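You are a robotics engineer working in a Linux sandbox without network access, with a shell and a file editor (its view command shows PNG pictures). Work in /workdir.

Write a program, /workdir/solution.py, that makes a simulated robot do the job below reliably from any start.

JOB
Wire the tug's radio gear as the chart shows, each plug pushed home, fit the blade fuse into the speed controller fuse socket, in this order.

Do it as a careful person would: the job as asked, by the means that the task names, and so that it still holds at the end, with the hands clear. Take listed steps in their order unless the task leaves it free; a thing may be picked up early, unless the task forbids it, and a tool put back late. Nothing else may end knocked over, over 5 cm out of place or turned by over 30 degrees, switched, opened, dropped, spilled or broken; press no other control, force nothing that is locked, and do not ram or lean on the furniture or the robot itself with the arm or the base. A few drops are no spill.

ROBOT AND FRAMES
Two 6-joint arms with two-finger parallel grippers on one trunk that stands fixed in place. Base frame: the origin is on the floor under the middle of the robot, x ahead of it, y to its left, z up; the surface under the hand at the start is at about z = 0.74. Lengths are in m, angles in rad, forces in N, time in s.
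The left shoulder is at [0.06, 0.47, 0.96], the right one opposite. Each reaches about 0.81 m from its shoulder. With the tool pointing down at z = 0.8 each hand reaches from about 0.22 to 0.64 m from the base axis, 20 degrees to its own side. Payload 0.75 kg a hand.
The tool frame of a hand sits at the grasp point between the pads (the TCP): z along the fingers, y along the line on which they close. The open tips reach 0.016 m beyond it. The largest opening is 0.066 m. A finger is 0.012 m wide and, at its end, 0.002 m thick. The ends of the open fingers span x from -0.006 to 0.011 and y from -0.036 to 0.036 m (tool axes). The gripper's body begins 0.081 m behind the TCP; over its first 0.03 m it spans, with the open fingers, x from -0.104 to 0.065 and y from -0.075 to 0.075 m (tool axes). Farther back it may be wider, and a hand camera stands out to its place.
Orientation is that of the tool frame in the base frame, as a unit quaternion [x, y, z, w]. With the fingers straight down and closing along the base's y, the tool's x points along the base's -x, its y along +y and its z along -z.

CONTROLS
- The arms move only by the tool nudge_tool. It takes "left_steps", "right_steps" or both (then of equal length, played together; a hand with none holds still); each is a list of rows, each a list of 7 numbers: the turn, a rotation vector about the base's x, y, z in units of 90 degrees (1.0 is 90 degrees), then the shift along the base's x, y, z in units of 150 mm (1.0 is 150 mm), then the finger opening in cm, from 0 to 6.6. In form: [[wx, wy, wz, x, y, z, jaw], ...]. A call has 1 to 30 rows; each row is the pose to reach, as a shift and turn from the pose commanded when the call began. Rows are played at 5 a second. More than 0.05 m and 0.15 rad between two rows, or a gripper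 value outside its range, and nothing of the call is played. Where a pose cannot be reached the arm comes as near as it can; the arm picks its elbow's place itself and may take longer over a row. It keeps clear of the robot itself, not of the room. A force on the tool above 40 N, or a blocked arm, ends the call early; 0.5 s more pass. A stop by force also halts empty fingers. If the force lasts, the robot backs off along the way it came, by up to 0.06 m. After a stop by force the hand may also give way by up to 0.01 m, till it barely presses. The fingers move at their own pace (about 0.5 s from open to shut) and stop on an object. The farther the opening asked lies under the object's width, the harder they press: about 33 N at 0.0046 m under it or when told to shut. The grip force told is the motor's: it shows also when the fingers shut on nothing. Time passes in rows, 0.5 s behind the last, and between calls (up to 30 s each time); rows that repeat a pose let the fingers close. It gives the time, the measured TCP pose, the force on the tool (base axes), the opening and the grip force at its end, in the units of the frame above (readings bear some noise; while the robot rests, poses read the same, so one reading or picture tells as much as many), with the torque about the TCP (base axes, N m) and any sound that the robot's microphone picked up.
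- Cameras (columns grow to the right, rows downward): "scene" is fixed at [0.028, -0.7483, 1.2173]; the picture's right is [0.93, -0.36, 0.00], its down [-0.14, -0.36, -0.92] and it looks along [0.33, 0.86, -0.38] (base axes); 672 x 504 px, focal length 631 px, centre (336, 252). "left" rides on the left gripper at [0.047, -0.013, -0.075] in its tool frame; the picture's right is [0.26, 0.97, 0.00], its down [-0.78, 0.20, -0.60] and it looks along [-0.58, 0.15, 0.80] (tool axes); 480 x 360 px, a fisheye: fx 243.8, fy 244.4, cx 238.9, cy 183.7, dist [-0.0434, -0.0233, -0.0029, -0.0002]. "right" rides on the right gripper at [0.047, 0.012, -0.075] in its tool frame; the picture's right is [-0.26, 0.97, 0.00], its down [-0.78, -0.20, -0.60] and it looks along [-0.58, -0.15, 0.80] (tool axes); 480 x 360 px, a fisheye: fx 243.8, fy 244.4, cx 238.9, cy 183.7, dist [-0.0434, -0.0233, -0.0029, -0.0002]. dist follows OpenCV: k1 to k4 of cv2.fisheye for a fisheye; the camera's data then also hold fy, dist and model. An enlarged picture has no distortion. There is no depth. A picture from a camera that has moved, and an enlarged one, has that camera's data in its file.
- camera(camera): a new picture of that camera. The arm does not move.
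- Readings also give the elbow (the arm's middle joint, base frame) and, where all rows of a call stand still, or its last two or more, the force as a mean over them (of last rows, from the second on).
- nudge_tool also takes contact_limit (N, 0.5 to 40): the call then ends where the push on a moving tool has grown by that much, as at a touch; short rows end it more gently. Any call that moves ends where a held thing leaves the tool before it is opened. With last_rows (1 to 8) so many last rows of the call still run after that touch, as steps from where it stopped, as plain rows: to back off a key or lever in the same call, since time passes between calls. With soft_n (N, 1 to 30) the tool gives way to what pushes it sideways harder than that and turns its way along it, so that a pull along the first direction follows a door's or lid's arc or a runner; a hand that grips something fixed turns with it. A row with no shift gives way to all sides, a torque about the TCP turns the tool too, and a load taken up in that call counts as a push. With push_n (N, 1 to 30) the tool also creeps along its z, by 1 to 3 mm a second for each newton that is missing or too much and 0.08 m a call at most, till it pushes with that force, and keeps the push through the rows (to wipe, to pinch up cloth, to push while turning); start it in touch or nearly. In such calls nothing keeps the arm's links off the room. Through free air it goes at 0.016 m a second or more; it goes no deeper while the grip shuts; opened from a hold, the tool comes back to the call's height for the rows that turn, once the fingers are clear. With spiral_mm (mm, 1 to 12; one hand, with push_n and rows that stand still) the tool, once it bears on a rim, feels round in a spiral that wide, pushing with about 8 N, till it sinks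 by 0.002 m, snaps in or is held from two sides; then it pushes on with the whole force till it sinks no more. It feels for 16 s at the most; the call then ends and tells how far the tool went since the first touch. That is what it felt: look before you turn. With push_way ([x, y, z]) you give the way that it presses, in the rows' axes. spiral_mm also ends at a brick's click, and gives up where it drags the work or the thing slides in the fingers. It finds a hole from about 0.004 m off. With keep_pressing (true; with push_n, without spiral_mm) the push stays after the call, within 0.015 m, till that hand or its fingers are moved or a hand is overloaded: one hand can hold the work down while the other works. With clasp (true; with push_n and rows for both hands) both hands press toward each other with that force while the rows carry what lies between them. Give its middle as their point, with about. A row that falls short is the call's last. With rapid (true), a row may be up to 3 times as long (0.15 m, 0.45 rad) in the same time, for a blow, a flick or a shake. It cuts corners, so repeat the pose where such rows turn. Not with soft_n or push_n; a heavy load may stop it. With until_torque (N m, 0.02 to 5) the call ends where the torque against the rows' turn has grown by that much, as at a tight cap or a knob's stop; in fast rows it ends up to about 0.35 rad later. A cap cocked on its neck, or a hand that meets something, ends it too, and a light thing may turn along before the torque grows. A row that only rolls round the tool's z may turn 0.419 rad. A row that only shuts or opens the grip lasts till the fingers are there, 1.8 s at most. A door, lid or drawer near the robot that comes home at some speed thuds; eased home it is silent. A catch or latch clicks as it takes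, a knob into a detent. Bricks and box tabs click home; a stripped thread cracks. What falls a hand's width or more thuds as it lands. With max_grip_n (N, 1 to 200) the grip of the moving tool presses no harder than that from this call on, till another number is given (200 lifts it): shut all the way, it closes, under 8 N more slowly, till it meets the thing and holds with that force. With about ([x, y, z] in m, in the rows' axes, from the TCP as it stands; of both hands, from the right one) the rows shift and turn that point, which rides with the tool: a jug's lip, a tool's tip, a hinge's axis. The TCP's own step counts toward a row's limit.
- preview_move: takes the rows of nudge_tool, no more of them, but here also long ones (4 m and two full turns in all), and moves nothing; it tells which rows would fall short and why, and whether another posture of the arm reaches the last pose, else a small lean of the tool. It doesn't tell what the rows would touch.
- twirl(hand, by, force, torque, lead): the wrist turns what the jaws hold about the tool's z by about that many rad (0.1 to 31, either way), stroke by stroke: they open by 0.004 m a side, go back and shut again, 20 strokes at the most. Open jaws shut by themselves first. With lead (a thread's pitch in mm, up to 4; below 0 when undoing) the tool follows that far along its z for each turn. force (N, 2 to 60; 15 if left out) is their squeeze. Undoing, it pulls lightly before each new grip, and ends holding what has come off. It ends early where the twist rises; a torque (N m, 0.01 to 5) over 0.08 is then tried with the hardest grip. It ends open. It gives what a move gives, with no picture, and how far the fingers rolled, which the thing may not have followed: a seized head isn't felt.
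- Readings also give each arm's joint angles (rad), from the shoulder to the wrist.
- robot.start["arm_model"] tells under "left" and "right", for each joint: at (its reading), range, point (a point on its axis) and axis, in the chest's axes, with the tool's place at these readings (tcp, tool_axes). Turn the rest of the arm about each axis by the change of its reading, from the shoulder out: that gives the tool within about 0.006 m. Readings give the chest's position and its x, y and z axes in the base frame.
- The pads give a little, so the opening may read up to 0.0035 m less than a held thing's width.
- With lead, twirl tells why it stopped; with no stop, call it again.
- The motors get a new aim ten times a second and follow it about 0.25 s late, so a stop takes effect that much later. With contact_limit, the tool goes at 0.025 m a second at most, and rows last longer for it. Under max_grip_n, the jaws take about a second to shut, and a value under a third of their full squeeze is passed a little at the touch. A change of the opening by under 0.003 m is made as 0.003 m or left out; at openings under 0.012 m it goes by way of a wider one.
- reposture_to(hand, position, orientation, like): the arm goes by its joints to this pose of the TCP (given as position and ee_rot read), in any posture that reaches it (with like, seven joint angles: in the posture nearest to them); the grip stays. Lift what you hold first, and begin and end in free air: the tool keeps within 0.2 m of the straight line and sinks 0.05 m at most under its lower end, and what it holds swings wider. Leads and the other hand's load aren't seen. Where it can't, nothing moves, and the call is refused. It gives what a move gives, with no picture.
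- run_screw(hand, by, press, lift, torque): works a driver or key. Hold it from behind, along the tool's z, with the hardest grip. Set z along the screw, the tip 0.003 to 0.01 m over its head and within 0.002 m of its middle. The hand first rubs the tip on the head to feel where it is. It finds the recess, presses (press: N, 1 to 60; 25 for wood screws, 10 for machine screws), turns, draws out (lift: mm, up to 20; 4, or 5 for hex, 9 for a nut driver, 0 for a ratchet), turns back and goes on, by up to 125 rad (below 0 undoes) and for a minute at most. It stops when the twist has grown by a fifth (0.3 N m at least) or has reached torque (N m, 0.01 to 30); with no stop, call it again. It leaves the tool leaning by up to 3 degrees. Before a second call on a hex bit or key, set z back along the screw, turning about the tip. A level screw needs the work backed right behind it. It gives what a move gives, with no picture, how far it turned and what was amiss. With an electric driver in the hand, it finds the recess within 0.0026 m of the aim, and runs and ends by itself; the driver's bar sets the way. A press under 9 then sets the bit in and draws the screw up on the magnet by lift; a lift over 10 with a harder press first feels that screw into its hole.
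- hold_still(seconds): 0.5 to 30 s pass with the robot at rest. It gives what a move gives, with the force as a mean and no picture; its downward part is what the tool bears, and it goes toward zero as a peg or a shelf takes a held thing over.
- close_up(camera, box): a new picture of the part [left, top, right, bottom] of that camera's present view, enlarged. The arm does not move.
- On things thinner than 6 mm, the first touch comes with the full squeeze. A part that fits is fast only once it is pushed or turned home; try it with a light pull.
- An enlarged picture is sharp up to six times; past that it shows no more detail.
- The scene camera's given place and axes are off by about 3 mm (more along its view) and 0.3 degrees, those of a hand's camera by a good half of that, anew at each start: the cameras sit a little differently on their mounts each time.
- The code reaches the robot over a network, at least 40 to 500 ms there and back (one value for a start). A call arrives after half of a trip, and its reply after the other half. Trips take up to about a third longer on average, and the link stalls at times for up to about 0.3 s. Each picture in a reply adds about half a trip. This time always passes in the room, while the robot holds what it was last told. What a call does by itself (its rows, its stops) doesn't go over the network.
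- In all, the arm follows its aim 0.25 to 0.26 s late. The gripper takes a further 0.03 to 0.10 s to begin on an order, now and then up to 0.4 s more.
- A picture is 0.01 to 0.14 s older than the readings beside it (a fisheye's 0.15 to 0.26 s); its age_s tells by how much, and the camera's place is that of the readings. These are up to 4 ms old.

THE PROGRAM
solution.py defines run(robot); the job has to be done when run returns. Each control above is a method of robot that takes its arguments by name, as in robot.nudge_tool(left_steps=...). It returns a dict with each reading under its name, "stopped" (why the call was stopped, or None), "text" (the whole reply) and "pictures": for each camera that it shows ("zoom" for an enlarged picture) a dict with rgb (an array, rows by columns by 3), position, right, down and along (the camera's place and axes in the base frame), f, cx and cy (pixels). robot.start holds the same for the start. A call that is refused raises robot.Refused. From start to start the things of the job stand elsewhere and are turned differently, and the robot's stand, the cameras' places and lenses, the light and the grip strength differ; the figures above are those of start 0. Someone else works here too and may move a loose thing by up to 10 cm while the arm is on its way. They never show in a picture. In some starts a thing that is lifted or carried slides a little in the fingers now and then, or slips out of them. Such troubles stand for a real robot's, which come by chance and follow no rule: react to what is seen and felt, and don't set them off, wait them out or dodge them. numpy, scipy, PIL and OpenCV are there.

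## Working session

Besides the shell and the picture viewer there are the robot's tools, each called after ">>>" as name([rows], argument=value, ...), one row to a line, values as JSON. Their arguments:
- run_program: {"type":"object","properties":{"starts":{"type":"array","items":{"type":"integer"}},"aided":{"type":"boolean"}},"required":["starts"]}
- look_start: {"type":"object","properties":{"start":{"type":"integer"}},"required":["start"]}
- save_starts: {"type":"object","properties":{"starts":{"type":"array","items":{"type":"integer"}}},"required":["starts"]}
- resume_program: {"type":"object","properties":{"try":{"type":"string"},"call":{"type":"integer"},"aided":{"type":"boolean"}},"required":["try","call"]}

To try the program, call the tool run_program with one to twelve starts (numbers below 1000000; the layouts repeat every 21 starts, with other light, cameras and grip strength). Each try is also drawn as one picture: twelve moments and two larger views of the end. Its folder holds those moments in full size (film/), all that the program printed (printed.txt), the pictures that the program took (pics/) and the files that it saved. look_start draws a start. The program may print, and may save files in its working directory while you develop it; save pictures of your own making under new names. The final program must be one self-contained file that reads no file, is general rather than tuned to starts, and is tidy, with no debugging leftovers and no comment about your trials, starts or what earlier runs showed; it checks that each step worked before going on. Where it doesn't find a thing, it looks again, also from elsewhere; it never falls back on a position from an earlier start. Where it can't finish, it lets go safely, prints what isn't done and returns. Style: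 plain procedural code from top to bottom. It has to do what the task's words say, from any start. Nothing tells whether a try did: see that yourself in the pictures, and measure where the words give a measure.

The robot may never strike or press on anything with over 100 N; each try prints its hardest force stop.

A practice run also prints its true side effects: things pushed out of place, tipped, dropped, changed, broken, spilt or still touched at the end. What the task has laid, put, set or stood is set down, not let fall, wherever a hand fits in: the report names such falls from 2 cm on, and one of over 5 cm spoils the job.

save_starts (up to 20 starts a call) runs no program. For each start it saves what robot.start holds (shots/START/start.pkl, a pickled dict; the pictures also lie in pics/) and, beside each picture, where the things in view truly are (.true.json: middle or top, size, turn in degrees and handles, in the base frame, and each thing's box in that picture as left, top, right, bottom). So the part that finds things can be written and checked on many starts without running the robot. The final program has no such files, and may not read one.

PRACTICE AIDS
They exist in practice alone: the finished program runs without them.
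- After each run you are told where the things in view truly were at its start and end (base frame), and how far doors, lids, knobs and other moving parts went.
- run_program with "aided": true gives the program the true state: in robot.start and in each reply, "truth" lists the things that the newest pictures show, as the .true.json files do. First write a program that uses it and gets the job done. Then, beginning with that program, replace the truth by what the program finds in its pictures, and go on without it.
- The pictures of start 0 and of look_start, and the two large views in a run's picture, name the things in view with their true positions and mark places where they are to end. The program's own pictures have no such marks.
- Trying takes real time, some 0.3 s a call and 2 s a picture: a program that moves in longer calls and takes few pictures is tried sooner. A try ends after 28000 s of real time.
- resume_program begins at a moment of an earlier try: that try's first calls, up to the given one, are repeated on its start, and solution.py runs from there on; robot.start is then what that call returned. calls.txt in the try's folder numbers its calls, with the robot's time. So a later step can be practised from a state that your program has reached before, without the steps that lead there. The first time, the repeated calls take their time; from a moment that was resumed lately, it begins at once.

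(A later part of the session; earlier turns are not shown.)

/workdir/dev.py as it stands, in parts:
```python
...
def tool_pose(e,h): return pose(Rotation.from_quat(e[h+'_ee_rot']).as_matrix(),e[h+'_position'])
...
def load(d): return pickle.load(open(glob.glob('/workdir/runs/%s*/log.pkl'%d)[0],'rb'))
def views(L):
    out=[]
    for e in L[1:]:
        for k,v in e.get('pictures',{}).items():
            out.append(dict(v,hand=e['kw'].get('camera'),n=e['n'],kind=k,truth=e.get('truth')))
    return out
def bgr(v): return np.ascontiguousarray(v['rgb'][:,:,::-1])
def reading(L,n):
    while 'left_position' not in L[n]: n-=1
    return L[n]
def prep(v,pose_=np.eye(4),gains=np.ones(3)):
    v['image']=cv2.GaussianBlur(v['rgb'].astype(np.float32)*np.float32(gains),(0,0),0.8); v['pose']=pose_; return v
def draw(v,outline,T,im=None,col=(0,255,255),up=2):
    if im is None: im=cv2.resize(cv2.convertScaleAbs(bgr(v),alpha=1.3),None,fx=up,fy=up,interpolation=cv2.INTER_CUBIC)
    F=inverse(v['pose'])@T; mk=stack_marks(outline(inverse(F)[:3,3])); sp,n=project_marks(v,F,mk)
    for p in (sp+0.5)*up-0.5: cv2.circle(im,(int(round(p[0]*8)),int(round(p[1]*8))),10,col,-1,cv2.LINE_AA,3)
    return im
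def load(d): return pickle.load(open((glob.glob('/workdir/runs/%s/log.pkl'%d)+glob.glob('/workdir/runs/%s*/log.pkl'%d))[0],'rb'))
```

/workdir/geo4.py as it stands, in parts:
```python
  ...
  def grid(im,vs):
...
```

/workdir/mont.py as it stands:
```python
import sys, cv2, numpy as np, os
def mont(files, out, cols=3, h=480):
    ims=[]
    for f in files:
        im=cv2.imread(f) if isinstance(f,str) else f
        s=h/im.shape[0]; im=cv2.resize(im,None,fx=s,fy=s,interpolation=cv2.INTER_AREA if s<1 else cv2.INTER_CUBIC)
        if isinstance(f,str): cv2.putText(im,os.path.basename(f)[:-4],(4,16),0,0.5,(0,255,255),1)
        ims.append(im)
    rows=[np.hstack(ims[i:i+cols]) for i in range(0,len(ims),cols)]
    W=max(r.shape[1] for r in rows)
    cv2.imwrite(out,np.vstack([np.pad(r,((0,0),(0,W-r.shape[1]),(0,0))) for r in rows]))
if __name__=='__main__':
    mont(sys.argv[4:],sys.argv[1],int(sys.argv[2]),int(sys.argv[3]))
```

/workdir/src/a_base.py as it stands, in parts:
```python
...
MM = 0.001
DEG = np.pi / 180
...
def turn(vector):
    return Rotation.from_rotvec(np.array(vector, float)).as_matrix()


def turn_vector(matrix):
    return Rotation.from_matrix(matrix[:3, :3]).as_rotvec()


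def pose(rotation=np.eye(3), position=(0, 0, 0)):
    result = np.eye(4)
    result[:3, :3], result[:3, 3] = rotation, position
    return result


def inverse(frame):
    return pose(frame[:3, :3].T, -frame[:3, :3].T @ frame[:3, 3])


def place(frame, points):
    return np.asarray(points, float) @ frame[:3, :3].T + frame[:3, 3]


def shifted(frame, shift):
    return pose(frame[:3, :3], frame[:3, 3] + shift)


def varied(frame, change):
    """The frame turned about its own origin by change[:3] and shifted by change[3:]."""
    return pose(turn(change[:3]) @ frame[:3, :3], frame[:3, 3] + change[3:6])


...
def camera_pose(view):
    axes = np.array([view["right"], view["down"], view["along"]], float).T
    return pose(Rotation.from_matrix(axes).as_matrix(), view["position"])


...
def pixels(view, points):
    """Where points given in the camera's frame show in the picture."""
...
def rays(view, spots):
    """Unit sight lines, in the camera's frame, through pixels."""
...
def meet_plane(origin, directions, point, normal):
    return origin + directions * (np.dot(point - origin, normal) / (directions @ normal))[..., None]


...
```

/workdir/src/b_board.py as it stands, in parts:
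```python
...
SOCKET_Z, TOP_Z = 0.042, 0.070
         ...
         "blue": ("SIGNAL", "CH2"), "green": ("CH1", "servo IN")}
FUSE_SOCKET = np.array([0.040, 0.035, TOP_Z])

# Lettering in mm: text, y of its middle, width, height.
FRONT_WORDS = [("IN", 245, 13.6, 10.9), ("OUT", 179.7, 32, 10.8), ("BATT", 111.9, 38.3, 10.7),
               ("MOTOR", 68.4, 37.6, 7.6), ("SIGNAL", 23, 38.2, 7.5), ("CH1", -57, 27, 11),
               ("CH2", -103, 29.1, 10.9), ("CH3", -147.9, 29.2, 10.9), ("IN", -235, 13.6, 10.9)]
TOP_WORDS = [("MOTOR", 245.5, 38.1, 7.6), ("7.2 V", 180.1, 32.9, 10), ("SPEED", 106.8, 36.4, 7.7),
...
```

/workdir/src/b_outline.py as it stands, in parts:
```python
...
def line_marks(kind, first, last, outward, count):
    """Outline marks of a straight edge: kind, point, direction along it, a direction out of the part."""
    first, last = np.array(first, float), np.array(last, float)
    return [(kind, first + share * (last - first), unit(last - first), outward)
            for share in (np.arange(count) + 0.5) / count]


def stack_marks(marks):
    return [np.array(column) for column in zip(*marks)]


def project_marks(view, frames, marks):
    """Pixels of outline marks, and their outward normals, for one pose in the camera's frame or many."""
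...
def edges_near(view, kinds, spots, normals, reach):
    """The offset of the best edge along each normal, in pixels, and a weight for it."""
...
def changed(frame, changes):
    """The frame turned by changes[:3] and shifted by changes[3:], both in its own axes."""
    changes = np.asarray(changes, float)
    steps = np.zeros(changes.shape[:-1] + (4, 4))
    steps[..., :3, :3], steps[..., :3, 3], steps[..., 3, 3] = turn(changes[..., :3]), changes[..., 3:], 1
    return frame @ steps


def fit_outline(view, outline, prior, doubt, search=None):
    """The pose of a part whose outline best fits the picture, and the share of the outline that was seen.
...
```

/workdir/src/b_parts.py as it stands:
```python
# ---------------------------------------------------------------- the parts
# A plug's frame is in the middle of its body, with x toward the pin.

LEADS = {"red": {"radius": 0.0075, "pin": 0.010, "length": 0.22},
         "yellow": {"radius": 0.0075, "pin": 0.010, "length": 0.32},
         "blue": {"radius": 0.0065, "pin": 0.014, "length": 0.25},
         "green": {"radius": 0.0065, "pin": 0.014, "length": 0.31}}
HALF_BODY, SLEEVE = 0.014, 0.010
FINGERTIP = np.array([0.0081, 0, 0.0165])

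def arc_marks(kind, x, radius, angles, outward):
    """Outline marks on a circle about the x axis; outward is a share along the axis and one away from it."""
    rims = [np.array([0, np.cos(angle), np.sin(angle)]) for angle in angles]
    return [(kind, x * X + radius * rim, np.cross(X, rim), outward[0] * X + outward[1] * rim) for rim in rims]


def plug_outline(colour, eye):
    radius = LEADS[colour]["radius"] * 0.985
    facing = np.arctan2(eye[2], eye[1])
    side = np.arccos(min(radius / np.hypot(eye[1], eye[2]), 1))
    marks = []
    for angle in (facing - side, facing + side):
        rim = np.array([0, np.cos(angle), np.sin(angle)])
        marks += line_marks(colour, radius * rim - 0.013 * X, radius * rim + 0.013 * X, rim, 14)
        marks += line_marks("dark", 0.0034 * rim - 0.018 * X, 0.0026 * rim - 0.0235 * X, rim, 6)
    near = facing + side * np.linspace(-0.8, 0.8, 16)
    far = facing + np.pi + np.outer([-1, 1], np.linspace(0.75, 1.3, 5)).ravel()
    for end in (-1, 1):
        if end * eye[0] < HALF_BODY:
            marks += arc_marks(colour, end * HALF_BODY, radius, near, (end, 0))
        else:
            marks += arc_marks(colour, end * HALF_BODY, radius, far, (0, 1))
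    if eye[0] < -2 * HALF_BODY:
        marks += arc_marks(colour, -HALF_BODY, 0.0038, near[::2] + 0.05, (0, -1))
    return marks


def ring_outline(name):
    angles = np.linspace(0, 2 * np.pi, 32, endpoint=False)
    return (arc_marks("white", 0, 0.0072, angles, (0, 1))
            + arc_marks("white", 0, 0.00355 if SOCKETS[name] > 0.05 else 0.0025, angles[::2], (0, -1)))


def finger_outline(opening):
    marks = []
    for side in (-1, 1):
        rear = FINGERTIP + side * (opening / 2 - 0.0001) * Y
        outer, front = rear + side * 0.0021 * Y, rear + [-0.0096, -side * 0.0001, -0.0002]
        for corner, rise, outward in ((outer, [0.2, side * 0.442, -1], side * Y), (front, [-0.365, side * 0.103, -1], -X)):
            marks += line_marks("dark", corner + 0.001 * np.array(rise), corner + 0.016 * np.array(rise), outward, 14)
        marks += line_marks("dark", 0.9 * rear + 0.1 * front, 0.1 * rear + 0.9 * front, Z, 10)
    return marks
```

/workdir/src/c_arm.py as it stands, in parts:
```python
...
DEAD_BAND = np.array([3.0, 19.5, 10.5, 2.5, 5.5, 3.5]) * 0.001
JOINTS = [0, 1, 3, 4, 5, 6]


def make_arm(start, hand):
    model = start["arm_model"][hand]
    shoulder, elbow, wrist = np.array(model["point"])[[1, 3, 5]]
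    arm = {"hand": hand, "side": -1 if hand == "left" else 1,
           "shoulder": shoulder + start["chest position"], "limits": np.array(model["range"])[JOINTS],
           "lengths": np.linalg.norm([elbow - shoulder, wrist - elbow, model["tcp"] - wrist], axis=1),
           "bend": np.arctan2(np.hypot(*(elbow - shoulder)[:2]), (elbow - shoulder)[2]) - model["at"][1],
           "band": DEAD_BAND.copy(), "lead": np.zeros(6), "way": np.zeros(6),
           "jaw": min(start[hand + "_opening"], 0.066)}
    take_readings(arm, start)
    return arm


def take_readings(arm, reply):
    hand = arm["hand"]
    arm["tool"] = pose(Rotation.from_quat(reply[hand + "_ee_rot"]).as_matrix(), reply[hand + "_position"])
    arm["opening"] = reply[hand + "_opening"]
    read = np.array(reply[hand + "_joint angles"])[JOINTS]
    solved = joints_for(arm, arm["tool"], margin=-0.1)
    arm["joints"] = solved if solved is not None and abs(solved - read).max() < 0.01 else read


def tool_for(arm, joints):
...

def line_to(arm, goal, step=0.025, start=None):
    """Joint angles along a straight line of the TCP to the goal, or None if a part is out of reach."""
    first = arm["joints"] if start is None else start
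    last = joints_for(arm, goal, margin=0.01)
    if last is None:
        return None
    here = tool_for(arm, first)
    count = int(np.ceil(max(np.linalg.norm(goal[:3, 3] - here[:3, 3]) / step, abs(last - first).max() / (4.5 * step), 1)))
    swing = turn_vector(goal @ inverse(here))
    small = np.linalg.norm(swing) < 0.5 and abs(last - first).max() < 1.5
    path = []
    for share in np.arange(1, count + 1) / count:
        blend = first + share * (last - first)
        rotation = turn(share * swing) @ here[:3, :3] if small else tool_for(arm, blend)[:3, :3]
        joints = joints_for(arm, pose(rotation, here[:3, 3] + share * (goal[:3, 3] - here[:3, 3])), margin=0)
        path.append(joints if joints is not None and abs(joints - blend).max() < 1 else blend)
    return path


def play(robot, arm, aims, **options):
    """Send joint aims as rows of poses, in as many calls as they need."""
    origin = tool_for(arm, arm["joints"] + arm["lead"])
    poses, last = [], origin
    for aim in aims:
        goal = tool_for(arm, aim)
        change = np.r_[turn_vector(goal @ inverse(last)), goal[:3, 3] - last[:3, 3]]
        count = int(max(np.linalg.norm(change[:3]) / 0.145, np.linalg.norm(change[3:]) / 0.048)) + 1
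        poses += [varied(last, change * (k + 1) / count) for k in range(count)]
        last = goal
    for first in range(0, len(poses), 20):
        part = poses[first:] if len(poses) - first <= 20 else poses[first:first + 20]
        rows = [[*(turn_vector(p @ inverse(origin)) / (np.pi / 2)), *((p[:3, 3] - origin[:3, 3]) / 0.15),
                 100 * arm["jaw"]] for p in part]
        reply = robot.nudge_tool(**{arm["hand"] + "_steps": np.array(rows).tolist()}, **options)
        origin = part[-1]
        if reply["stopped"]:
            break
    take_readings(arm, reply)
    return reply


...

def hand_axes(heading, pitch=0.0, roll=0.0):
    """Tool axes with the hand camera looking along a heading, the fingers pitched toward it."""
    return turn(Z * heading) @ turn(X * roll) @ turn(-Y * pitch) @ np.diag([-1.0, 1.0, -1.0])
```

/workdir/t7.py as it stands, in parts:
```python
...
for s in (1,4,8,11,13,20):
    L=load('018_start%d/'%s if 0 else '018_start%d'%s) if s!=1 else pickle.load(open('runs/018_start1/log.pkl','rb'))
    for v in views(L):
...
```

View /workdir/tmp/m1.png

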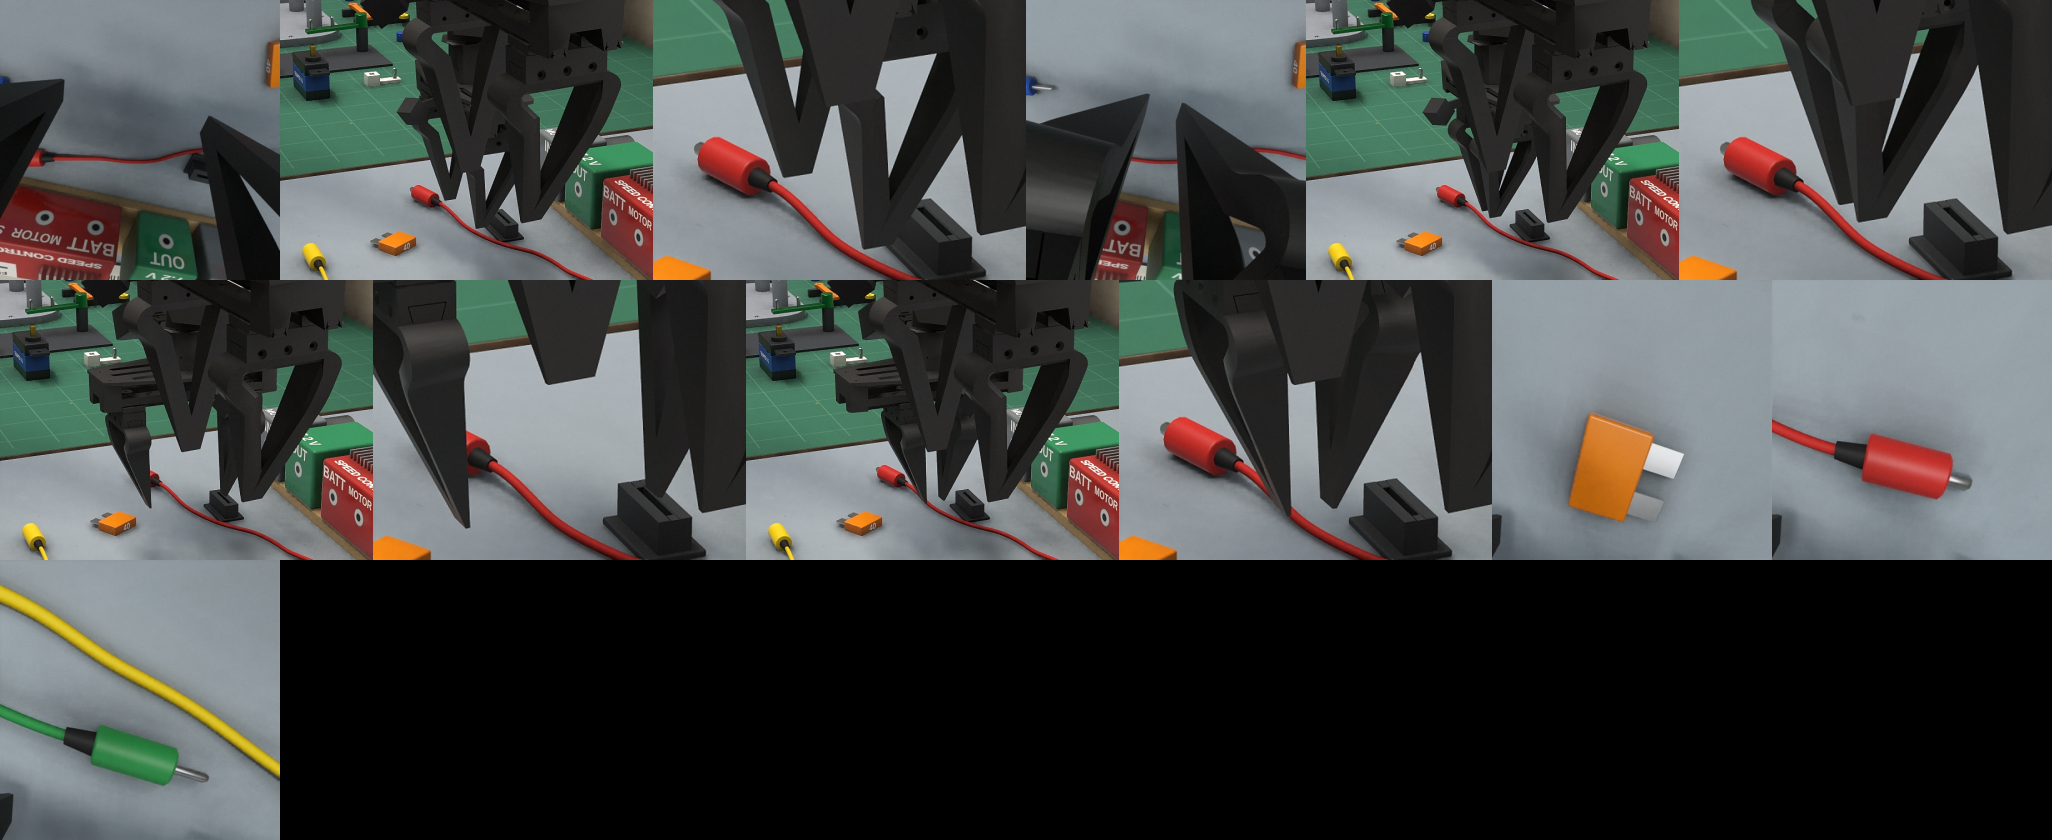

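```bash
cd /workdir; grep -n "DEG" x2.py | cut -c1-220; cat runs/007_start0/notes.txt | cut -c1-150 | head -30; cat > t9.py <<'E'
from dev import *
L=load('006'); V=[v for v in views(L) if v['n'] in (34,39,44)]
ims=[]
for v,(c,r) in zip(V,((230,320),(225,320),(230,335))):
    ims.append(cv2.resize(bgr(v)[r-100:r+100,c-140:c+140],None,fx=3,fy=3,interpolation=cv2.INTER_CUBIC))
L=load('007')
for v in views(L):
    if v['n'] in (18,59): ims.append(cv2.resize(cv2.convertScaleAbs(bgr(v)[30:350,110:340],alpha=1.6),None,fx=3,fy=3,interpolation=cv2.INTER_CUBIC))
mont(ims[1:],'tmp/m1.png',2,640)
E
./py t9.py
```

```text
8:def calib(robot,arm,doubt=(4*DEG,0.008),box=[100,40,380,300]):
15:    note('calib',len(ok),turn_vector(arm['twist'])/DEG,arm['shift']/MM)
25:        head*=DEG; d=np.array([np.cos(head),np.sin(head),0]); rear=np.array(C)-d*(half-10)*MM-WB[:3,3]
26:        A=hand_axes(head,pitch*DEG); corner=A@[0.008,0,0.016]
37:            H=pose(hand_axes(0,pitch*DEG),[x-0.022,sock,SOCKET_Z+0.007])
38:            settle_at(robot,L,read_tool(L,H)); robot.camera(camera='left'); robot.close_up(camera='left',box=[170,110,310,250]); calib(robot,L,(1*DEG,0.003))
[3] calib 8 [ 2.2304 -0.9683 -0.323 ] [-4.8568 -2.6955 -0.2426]
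[12] down [ 0.8187 -0.477   2.4862] [-7.8, 4.3, 8.0]
[15] shut 0.0135 32.7 [ 1.6187 -0.877   2.2862]
[25] no board
[32] no board
[46] down [-1.2977  2.453   1.4113] [-7.0, 10.0, 4.6]
[49] shut 0.0116 33.2 [-0.2977  1.053   1.0113]
[60] no board
[67] no board
real 143 s
```

View /workdir/tmp/m1.png

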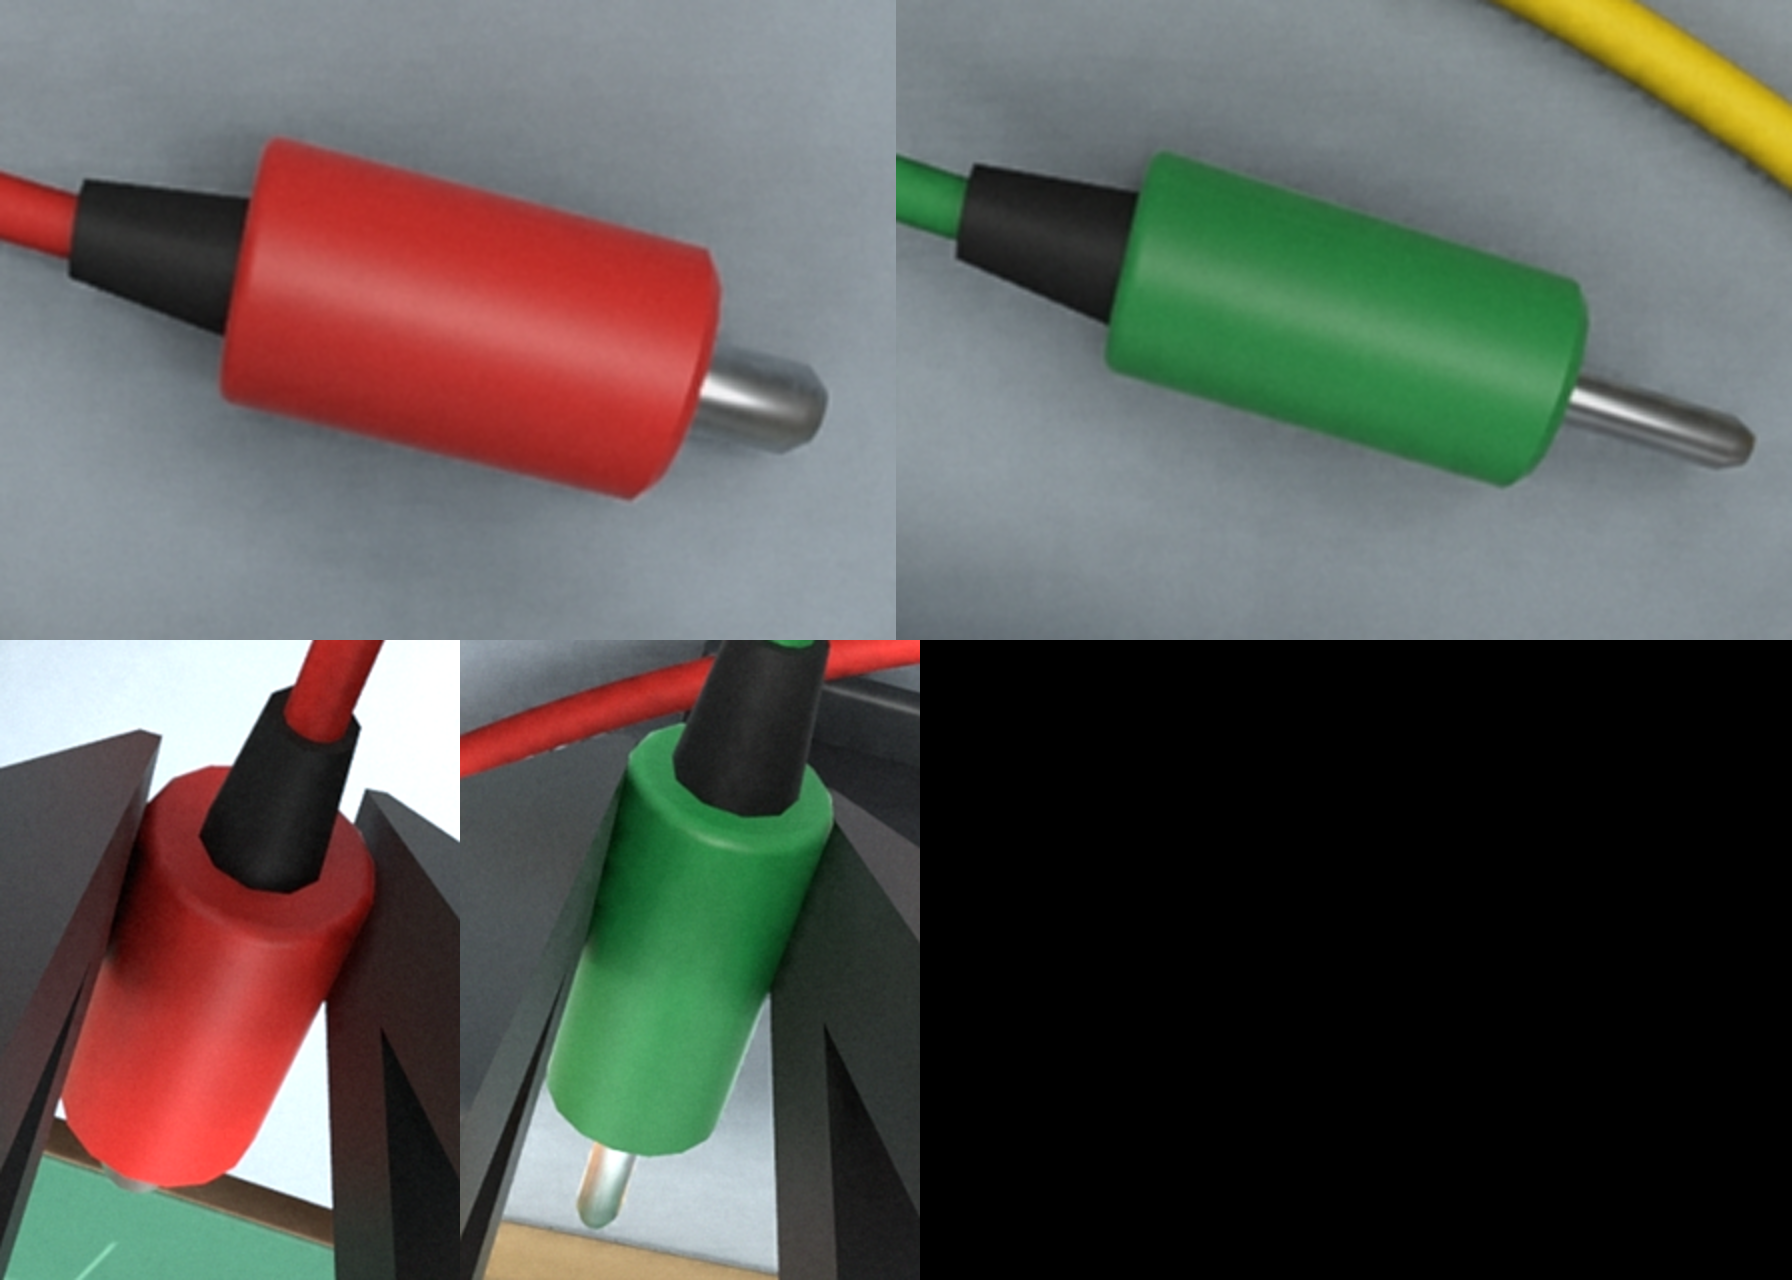

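```bash
cd /workdir; sed -n 18,34p x2.py | cut -c1-250; cat > t9.py <<'E'
from dev import *
import json
L=load('007')
for v in views(L):
    if v['n'] in (18,52):
        e=reading(L,v['n']); T=tool_pose(e,'left'); print(np.degrees(np.arccos(-T[2,2])))
        print([t for t in v['truth'] if 'plug' in t['name']][:2])
sz={}
for s in range(21):
    for f in glob.glob(f'shots/{s}/pics/*.true.json'):
        for t in json.load(open(f))['things']: sz.setdefault(t['name'],set()).add(tuple(t.get('size',())))
for k,v in sz.items():
    if 'lead' not in k: print(k,list(v)[:3])
E
./py t9.py
```

```text
    for a in A: a['twist']=np.eye(4); a['shift']=np.zeros(3)
    return A
def main(robot):
    st=robot.start; L,R=arms(st); sc=st['pictures']['scene']
    move_to(robot,R,pose(hand_axes(0),[0.2,-0.4,1.1]))
    move_to(robot,L,pose(hand_axes(0),[0.43,0.12,0.86])); calib(robot,L)
    for C,head,half,sock,pitch in (([0.407,0.292,0.7475],104,24,0.18,20),([0.282,0.101,0.7465],97,26,0.18,10)):
        head*=DEG; d=np.array([np.cos(head),np.sin(head),0]); rear=np.array(C)-d*(half-10)*MM-WB[:3,3]
        A=hand_axes(head,pitch*DEG); corner=A@[0.008,0,0.016]
        G=pose(A,rear+d*0.004-corner); G[2,3]=-corner[2]
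        set_jaw(robot,L,0.03)
        move_to(robot,L,read_tool(L,shifted(G,Z*0.08))); settle_at(robot,L,read_tool(L,shifted(G,Z*0.02)))
        robot.close_up(camera='left',box=[150,60,330,240])
        r=move_to(robot,L,read_tool(L,shifted(G,-Z*0.004)),step=0.006); note('down',(true_tool(L)-G)[:3,3]/MM,r['left_ft_force'])
        robot.close_up(camera='left',box=[150,60,330,240]); zoom_at(robot,'scene',sc,np.array(C),0.05)
        r=set_jaw(robot,L,0.0); note('shut',r['left_opening'],r['left_gripper_force'],(true_tool(L)-G)[:3,3]/MM)
        robot.close_up(camera='left',box=[150,60,330,240])
19.073815671973428
[{'name': 'red plug', 'centre': [0.41, 0.292, 0.804], 'size': [0.015, 0.015, 0.048], 'yaw': -159.0, 'tilt': 91, 'foot_top_z': [0.795, 0.813]}, {'name': 'red plug', 'centre': [0.48, 0.048, 0.748], 'size': [0.015, 0.015, 0.048], 'yaw': 19.0, 'tilt': 90, 'foot_top_z': [0.739, 0.756]}]
9.344593234310462
[{'name': 'red plug', 'centre': [0.41, 0.291, 0.747], 'size': [0.015, 0.015, 0.048], 'yaw': 13.0, 'tilt': 90, 'foot_top_z': [0.739, 0.756]}, {'name': 'red plug', 'centre': [0.484, 0.04, 0.748], 'size': [0.015, 0.015, 0.048], 'yaw': -168.0, 'tilt': 90, 'foot_top_z': [0.739, 0.756]}]
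red plug [(0.015, 0.015, 0.048)]
yellow plug [(0.015, 0.015, 0.048)]
blue plug [(0.013, 0.013, 0.052)]
green plug [(0.013, 0.013, 0.052)]
blade fuse [(0.029, 0.009, 0.033)]
propeller nozzle [(0.108, 0.058, 0.037)]
new propeller [(0.037, 0.037, 0.026)]
wiring chart [(0.42, 0.193, 0.265)]
```

```bash
cd /workdir; cat > t8.py <<'E'
from dev import *
def po(p,colour,eye):
    cf,cr,r0,r1,sl=p
    radius = LEADS[colour]["radius"] * 0.993
    facing = np.arctan2(eye[2], eye[1]); rho=np.hypot(eye[1], eye[2])
    side = np.arccos(min(radius / rho, 1)); marks = []
    for angle in (facing - side, facing + side):
        rim = np.array([0, np.cos(angle), np.sin(angle)])
        marks += line_marks(colour, radius * rim - 0.013 * X, radius * rim + 0.013 * X, rim, 14)
        marks += line_marks("dark", (0.7*r0+0.3*r1) * rim - 0.017 * X, r1 * rim - 0.024 * X, rim, 6)
    near = facing + side * np.linspace(-0.8, 0.8, 16)
    far = facing + np.pi + np.outer([-1, 1], np.linspace(0.75, 1.3, 5)).ravel()
    for end,c in ((-1,cr), (1,cf)):
        x,r=(HALF_BODY-c,radius) if abs(eye[0]-end*HALF_BODY)>rho*0.7 else (HALF_BODY,radius-c)
        if end * eye[0] < HALF_BODY: marks += arc_marks(colour, end * x, r, near, (end, 0))
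        else: marks += arc_marks(colour, end * x, r, far, (0, 1))
    if eye[0] < -2 * HALF_BODY:
        marks += arc_marks(colour, -HALF_BODY, r0, near[::2] + 0.05, (0, -1))
        marks += arc_marks(colour, -HALF_BODY-sl, 0.0018, near[3:-3:2], (1, 0))
    return marks
p=np.array([0.7,0.7,3.9,2.6,10])*MM
L=load('007'); D=[]
for v in views(L):
    if v['kind']!='zoom' or v['hand']=='scene': continue
    e=reading(L,v['n']); h=v['hand']
    if e[h+'_opening']>0.02 or v['f']<500 or v['n']==66: continue
    col='red' if v['n']<40 else 'green'
    prep(v,inverse(tool_pose(e,h))@camera_pose(v),[1.1,1.02,0.93])
    T=pose(hand_axes(0,(20 if col=='red' else 10)*DEG)); T=shifted(T,[-0.010,0,0]-place(T,FINGERTIP)-[0,0,LEADS[col]['radius']])
    v['P0']=inverse(T); v['col']=col; D.append(v)
L=load('006')
for v in views(L):
    if v['n'] in (39,44):
        col='red' if v['n']==39 else 'green'; prep(v,camera_pose(v),[1.1,1.02,0.93]); v['col']=col
        r=rays(v,[230,321] if col=='red' else [233,335])@v['pose'][:3,:3].T; c=meet_plane(v['pose'][:3,3],r,0.747*Z,Z)
        v['P0']=pose(turn(Z*90*DEG),c); v['top']=1; D.append(v)
def fit(v):
    s={2:(0.4,9),3:(0.008,9),4:(0.004,5),5:(0.004,3)} if 'top' in v else {1:(0.3,7),3:(0.008,9),4:(0.004,5),5:(0.004,3)}
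    v['P'],v['q']=fit_outline(v,lambda e:po(p,v['col'],e),v['P0'],[1e-4,0.3,0.3,0.01,0.01,0.01],s)
for it in range(3):
    obs=[]
    for v in D:
        fit(v); F=inverse(v['pose'])@v['P']; eye=inverse(F)[:3,3]; mk=stack_marks(po(p,v['col'],eye)); sp,n=project_marks(v,F,mk)
        off,w=edges_near(v,mk[0],sp,n,5); obs.append((F,eye,sp+off[:,None]*n,n,w))
    def res(x):
        r=[]
        for k,(v,(F,eye,t,n,w)) in enumerate(zip(D,obs)):
            pts=stack_marks(po(x[:5],v['col'],eye))[1]
            r.append(((pixels(v,place(changed(F,np.r_[0,x[5+5*k:10+5*k]]),pts))-t)*n).sum(1)*np.sqrt(w))
        return np.concatenate(r)
    x=least_squares(res,np.r_[p,np.zeros(5*len(D))],loss='soft_l1',x_scale=np.r_[[1e-3]*5,[.02,.02,1e-3,1e-3,1e-3]*len(D)],max_nfev=6); p=x.x[:5]; print(p/MM,np.median(abs(x.fun)))
for v in D:
    fit(v); E=inverse(v['P0'])@v['P']; print(v['n'],round(v['f']),turn_vector(E)/DEG,E[:3,3]/MM,round(v['q'],2))
mont([draw(v,lambda e:po(p,v['col'],e),v['P'],up=3)[60:1100,300:1100] for v in [D[i] for i in (1,2,5,6)]],'tmp/m1.png',4,640)
E
./py t8.py
```

```text
[ 0.6108  0.6007  3.8674  2.7614 10.0619] 0.23675655389431233
[ 0.5576  0.5961  3.8765  2.7617 10.0682] 0.2215955393804249
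[ 0.5934  0.5571  3.8762  2.7682 10.0731] 0.21933660609907263
16 547 [ 0.     -4.0595 -1.7453] [ 5.7033 -0.6589  1.6922] 0.8
18 780 [ 0.     -4.4704 -1.4438] [ 5.8002 -0.4736  1.5097] 0.81
24 780 [ 0.     -4.4389 -0.904 ] [ 5.939  -0.4157  1.584 ] 0.91
31 780 [ 0.     -4.0993 -0.4752] [ 5.3193 -0.7226  1.6368] 0.9
50 547 [-0.     -2.6837 -0.7251] [ 3.791  -0.6373 -0.9226] 0.92
52 780 [-0.     -2.5614 -0.4572] [ 3.4969 -0.2004 -1.2875] 0.91
59 780 [ 0.     -2.4635 -0.038 ] [ 3.7158 -0.5128 -0.9066] 0.95
39 499 [-0.      1.3746 15.4429] [ 0.0659 -0.384  -1.2918] 1.0
44 500 [0.     1.338  5.7456] [-0.1223 -1.1334 -2.9089] 1.0
```

```bash
cd /workdir; python3 - <<'E'
s=open('src/b_parts.py').read()
a=s.index('def plug_outline'); b=s.index('def ring_outline')
s=s[:a]+'''def plug_outline(colour, eye):
    radius, off_axis, chamfer = 0.993 * LEADS[colour]["radius"], np.hypot(eye[1], eye[2]), 0.0006
    facing, side = np.arctan2(eye[2], eye[1]), np.arccos(min(radius / off_axis, 1))
    marks = []
    for angle in (facing - side, facing + side):
        rim = np.array([0, np.cos(angle), np.sin(angle)])
        marks += line_marks(colour, radius * rim - 0.013 * X, radius * rim + 0.013 * X, rim, 14)
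        marks += line_marks("dark", 0.00355 * rim - 0.017 * X, 0.00277 * rim - 0.024 * X, rim, 6)
    near = facing + side * np.linspace(-0.8, 0.8, 16)
    far = facing + np.pi + np.outer([-1, 1], np.linspace(0.75, 1.3, 5)).ravel()
    for end in (-1, 1):
        endwise = abs(eye[0] - end * HALF_BODY) > 0.7 * off_axis
        circle = end * (HALF_BODY - chamfer * endwise), radius - chamfer * (not endwise)
        if end * eye[0] < HALF_BODY:
            marks += arc_marks(colour, *circle, near, (end, 0))
        else:
            marks += arc_marks(colour, *circle, far, (0, 1))
    if eye[0] < -2 * HALF_BODY:
        marks += arc_marks(colour, -HALF_BODY, 0.00388, near[1::2], (0, -1))
        marks += arc_marks(colour, -HALF_BODY - SLEEVE, 0.0018, near[3:-3:2], (1, 0))
    return marks


'''+s[b:]
s=s.replace('''def finger_outline''','''def fuse_outline(eye):
    """The edges between those faces of the fuse's body that show and those that do not."""
    marks = []
    for along, a, b in ((0, 1, 2), (1, 0, 2), (2, 0, 1)):
        for sign_a, sign_b in itertools.product((-1, 1), repeat=2):
            if (sign_a * eye[a] > FUSE[a]) != (sign_b * eye[b] > FUSE[b]):
                outward = sign_a * np.eye(3)[a] + sign_b * np.eye(3)[b]
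                middle, half = outward * (FUSE - 0.0002), np.eye(3)[along] * (FUSE - 0.001)
                marks += line_marks("orange", middle - half, middle + half, outward, int(FUSE[along] / 0.0007))
    return marks


def finger_outline''')
s=s.replace("FINGERTIP =","FUSE, BLADES = np.array([0.0105, 0.0145, 0.0045]), 0.012\nFINGERTIP =")
s=s.replace("# A plug's frame is in the middle of its body, with x toward the pin.","# The frame of a plug or of the fuse is in the middle of its body, with x toward\n# the pin or the blades.")
open('src/b_parts.py','w').write(s)

s=open('src/b_board.py').read()
s=s.replace("FUSE_SOCKET = np.array([0.040, 0.035, TOP_Z])\n",'''FUSE_SOCKET = np.array([0.040, 0.035, TOP_Z])
# The board, the five units, the heat sink and the aerial, each as two opposite corners.
BLOCKS = np.array([[[-5, -270, 0], [85, 270, 14]], [[0, 220, 0], [50, 270, 70]], [[0, 152, 0], [75, 208, 70]],
                   [[0, 0, 0], [60, 135, 70]], [[0, -170, 0], [50, -35, 70]], [[0, -260, 0], [45, -210, 70]],
                   [[22, 75, 0], [60, 125, 79]], [[34, -161, 0], [42, -153, 121]]]) * MM
''')
open('src/b_board.py','w').write(s)

s=open('src/c_arm.py').read()
a=s.index('def make_arm'); b=s.index('def take_readings')
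s=s[:a]+'''def make_arm(robot, hand):
    start = robot.start
    model = start["arm_model"][hand]
    shoulder, elbow, wrist = np.array(model["point"])[[1, 3, 5]]
    arm = {"robot": robot, "hand": hand, "side": -1 if hand == "left" else 1,
           "shoulder": shoulder + start["chest position"], "limits": np.array(model["range"])[JOINTS],
           "lengths": np.linalg.norm([elbow - shoulder, wrist - elbow, model["tcp"] - wrist], axis=1),
           "bend": np.arctan2(np.hypot(*(elbow - shoulder)[:2]), (elbow - shoulder)[2]) - model["at"][1],
           "lead": np.zeros(6), "jaw": OPEN, "frame": np.eye(4), "twist": np.eye(4),
           "lens": start["pictures"][hand], "gains": np.ones(3, np.float32), "offset": np.zeros(3)}
    take_readings(arm, start)
    arm["mount"] = inverse(arm["tool"]) @ camera_pose(arm["lens"])
    return arm


def true_tool(arm, read=None):
    """The tool's pose in the board frame, for a pose as the motors read it."""
    return arm["frame"] @ (arm["tool"] if read is None else read) @ arm["twist"]


def read_tool(arm, tool):
    return inverse(arm["frame"]) @ tool @ inverse(arm["twist"])


'''+s[b:]
s=s.replace("JOINTS = [0, 1, 3, 4, 5, 6]\n","STIFFNESS = np.array([150, 150, 150, 200, 200, 100])\nJOINTS = [0, 1, 3, 4, 5, 6]\nOPEN = 0.066\n")
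a=s.index('def play'); b=s.index('def hand_axes')
s=s[:a]+'''def play(arm, aims, **options):
    """Send joint aims as rows of poses, in as many calls as they need."""
    origin = tool_for(arm, arm["joints"] + arm["lead"])
    poses, last = [], origin
    for aim in aims:
        goal = tool_for(arm, aim)
        change = np.r_[turn_vector(goal @ inverse(last)), goal[:3, 3] - last[:3, 3]]
        count = int(max(np.linalg.norm(change[:3]) / 0.145, np.linalg.norm(change[3:]) / 0.048)) + 1
        poses += [varied(last, change * (k + 1) / count) for k in range(count)]
        last = goal
    for part in np.array_split(np.array(poses), (len(poses) + 19) // 20):
        rows = [[*(turn_vector(p @ inverse(origin)) / (np.pi / 2)), *((p[:3, 3] - origin[:3, 3]) / 0.15),
                 100 * arm["jaw"]] for p in part]
        reply = arm["robot"].nudge_tool(**{arm["hand"] + "_steps": np.array(rows).tolist()}, **options)
        origin = part[-1]
        if reply["stopped"]:
            break
    take_readings(arm, reply)
    arm["lead"] = np.zeros(6) if reply["stopped"] else aims[-1] - arm["joints"]
    return reply


def follow(arm, path, **options):
    """Move along a path of joint angles and come to rest at its end."""
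    aims, lead, last = [], np.zeros(6), arm["joints"]
    for joints in path:
        way = np.sign(joints - last) * (abs(joints - last) > 0.0003)
        lead = np.where(way != 0, way * DEAD_BAND, lead)
        aims += [joints + lead] if aims else [last + lead, joints + lead]
        last = joints
    reply = play(arm, aims + [aims[-1]] * 3 + [last], **options)
    arm["lead"] = np.zeros(6)
    return reply


def move_through(arm, goals, step=0.03, **options):
    """Move the tool in straight lines through poses of the board frame."""
    path = [arm["joints"]]
    for goal in goals:
        line = line_to(arm, read_tool(arm, goal), step, path[-1])
        if line is None:
            raise RuntimeError("a pose is out of the " + arm["hand"] + " arm's reach")
        path += line
    return follow(arm, path[1:], **options)


def settle_at(arm, goal, within=0.7 * MM, step=0.015):
    for _ in range(4):
        if move_through(arm, [goal], step)["stopped"]:
            return False
        if np.linalg.norm(goal[:3, 3] - true_tool(arm)[:3, 3]) < within:
            break
    return True


def set_jaw(arm, opening, **options):
    arm["jaw"], lead = opening, arm["lead"]
    reply = play(arm, [arm["joints"] + lead] * 3, **options)
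    arm["lead"] = arm["lead"] * lead.any()
    return reply


'''+s[b:]
s=s.replace("def line_to(arm, goal, step=0.025, start=None):","def line_to(arm, goal, step, first):").replace("    first = arm[\"joints\"] if start is None else start\n","")
open('src/c_arm.py','w').write(s)
E
cat > t10.py <<'E'
from dev import *
import json
# extents of things in board frame, and colour statistics
YO={1:.1,5:.05,7:-.05,10:-.05,11:-.05,19:-.05,8:-.1,17:-.1}
P=[];F=[]
for s in range(21):
    seen={}
    for f in glob.glob(f'shots/{s}/pics/*.true.json'):
        for t in json.load(open(f))['things']:
            if 'plug' in t['name'] or t['name']=='blade fuse': seen[tuple(t.get('centre') or t.get('middle'))]=t['name']
    for c,n in seen.items(): (F if 'fuse' in n else P).append(np.array(c)-[0.515,YO.get(s,0),0.74])
P=np.array(P);F=np.array(F); print(len(P),P.min(0),P.max(0),np.sort(P[:,0])[-12:],np.sort(P[:,1])[:6],np.sort(P[:,1])[-6:]); print(np.round(F[:,:2].T,2))
import matplotlib; matplotlib.use('Agg'); import matplotlib.pyplot as plt
fig,ax=plt.subplots(2,3,figsize=(18,10))
for a,s in zip(ax.ravel(),(1,4,8,11,13,20)):
    L=load('018_start%d'%s)
    for v in views(L):
        if v['n'] in (8,20):
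            im=v['rgb'].astype(np.float32); t=np.median(im[:200].reshape(-1,3),0); g=t.mean()/t; print(s,t,end=' ')
            prep(v,gains=g); im=v['image']; flat=cv2.erode((np.abs(cv2.Laplacian(im,-1)).max(2)<6).astype(np.uint8),np.ones((2,2)))>0
            h=cv2.cvtColor(im,cv2.COLOR_RGB2HSV)[...,0]; sat=(im.max(2)-im.min(2))/(im.max(2)+8); m=flat&(sat>0.15)
            a.scatter((h[m]+30)%360-30,sat[m],c=np.clip(im[m]/255,0,1),s=2); a.set_xlim(-30,260); a.set_xticks(range(-20,260,20)); a.grid(True)
plt.tight_layout(); plt.savefig('tmp/m1.png',dpi=80)
E
./py t10.py
```

```text
168 [-0.301 -0.355  0.006] [-0.03   0.347  0.008] [-0.045 -0.043 -0.042 -0.041 -0.041 -0.04  -0.039 -0.039 -0.032 -0.032 -0.031 -0.03 ] [-0.355 -0.344 -0.332 -0.295 -0.293 -0.292] [0.317 0.322 0.332 0.335 0.341 0.347]
[[-0.17 -0.2  -0.16 -0.03 -0.04 -0.19 -0.07 -0.03 -0.25 -0.09 -0.17 -0.07 -0.11 -0.12 -0.08 -0.13 -0.12 -0.16 -0.05 -0.06 -0.05]
 [ 0.21  0.24  0.31  0.08 -0.02  0.2   0.09  0.32  0.25  0.16  0.23  0.09  0.17  0.11  0.15  0.21 -0.02  0.24  0.11  0.11 -0.09]]Traceback (most recent call last):
  File "/workdir/t10.py", line 13, in <module>
    import matplotlib; matplotlib.use('Agg'); import matplotlib.pyplot as plt
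    ^^^^^^^^^^^^^^^^^
ModuleNotFoundError: No module named 'matplotlib'
```

```bash
cd /workdir; cat > t10.py <<'E'
from dev import *
ims=[]
for s in (1,4,8,11,13,20):
    L=load('018_start%d'%s); a=np.full((400,870,3),255,np.uint8)
    for k in range(-20,260,20): cv2.line(a,((k+30)*3,0),((k+30)*3,400),(220,220,220)); cv2.putText(a,str(k),((k+30)*3,395),0,0.4,(0,0,0))
    for k in range(1,10): cv2.line(a,(0,400-40*k),(870,400-40*k),(220,220,220)); cv2.putText(a,str(k/10),(0,400-40*k),0,0.4,(0,0,0))
    for v in views(L):
        if v['n'] in (8,20):
            im=v['rgb'].astype(np.float32); t=np.median(im[:200].reshape(-1,3),0); g=t.mean()/t; print(s,t,end=' ')
            prep(v,gains=g); im=v['image']; flat=cv2.erode((np.abs(cv2.Laplacian(im,-1)).max(2)<8).astype(np.uint8),np.ones((2,2)))>0
            h=cv2.cvtColor(im,cv2.COLOR_RGB2HSV)[...,0]; sat=(im.max(2)-im.min(2))/(im.max(2)+8); m=flat&(sat>0.1)
            for hh,ss,c in zip((h[m]+30)%360,sat[m],np.clip(im[m],0,255)): cv2.circle(a,(int(hh*3),int(400-400*ss)),1,c[::-1].tolist(),-1)
    ims.append(a)
mont(ims,'tmp/m1.png',2,330)
E
./py t10.py
```

```text
1 [164. 168. 169.] 1 [174. 171. 159.] 4 [228. 240. 253.] 4 [221. 236. 253.] 8 [166. 175. 185.] 8 [159. 161. 163.] 11 [221. 236. 245.] 11 [210. 227. 240.] 13 [176. 182. 186.] 13 [174. 170. 169.] 20 [184. 194. 203.] 20 [191. 202. 210.] 
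```

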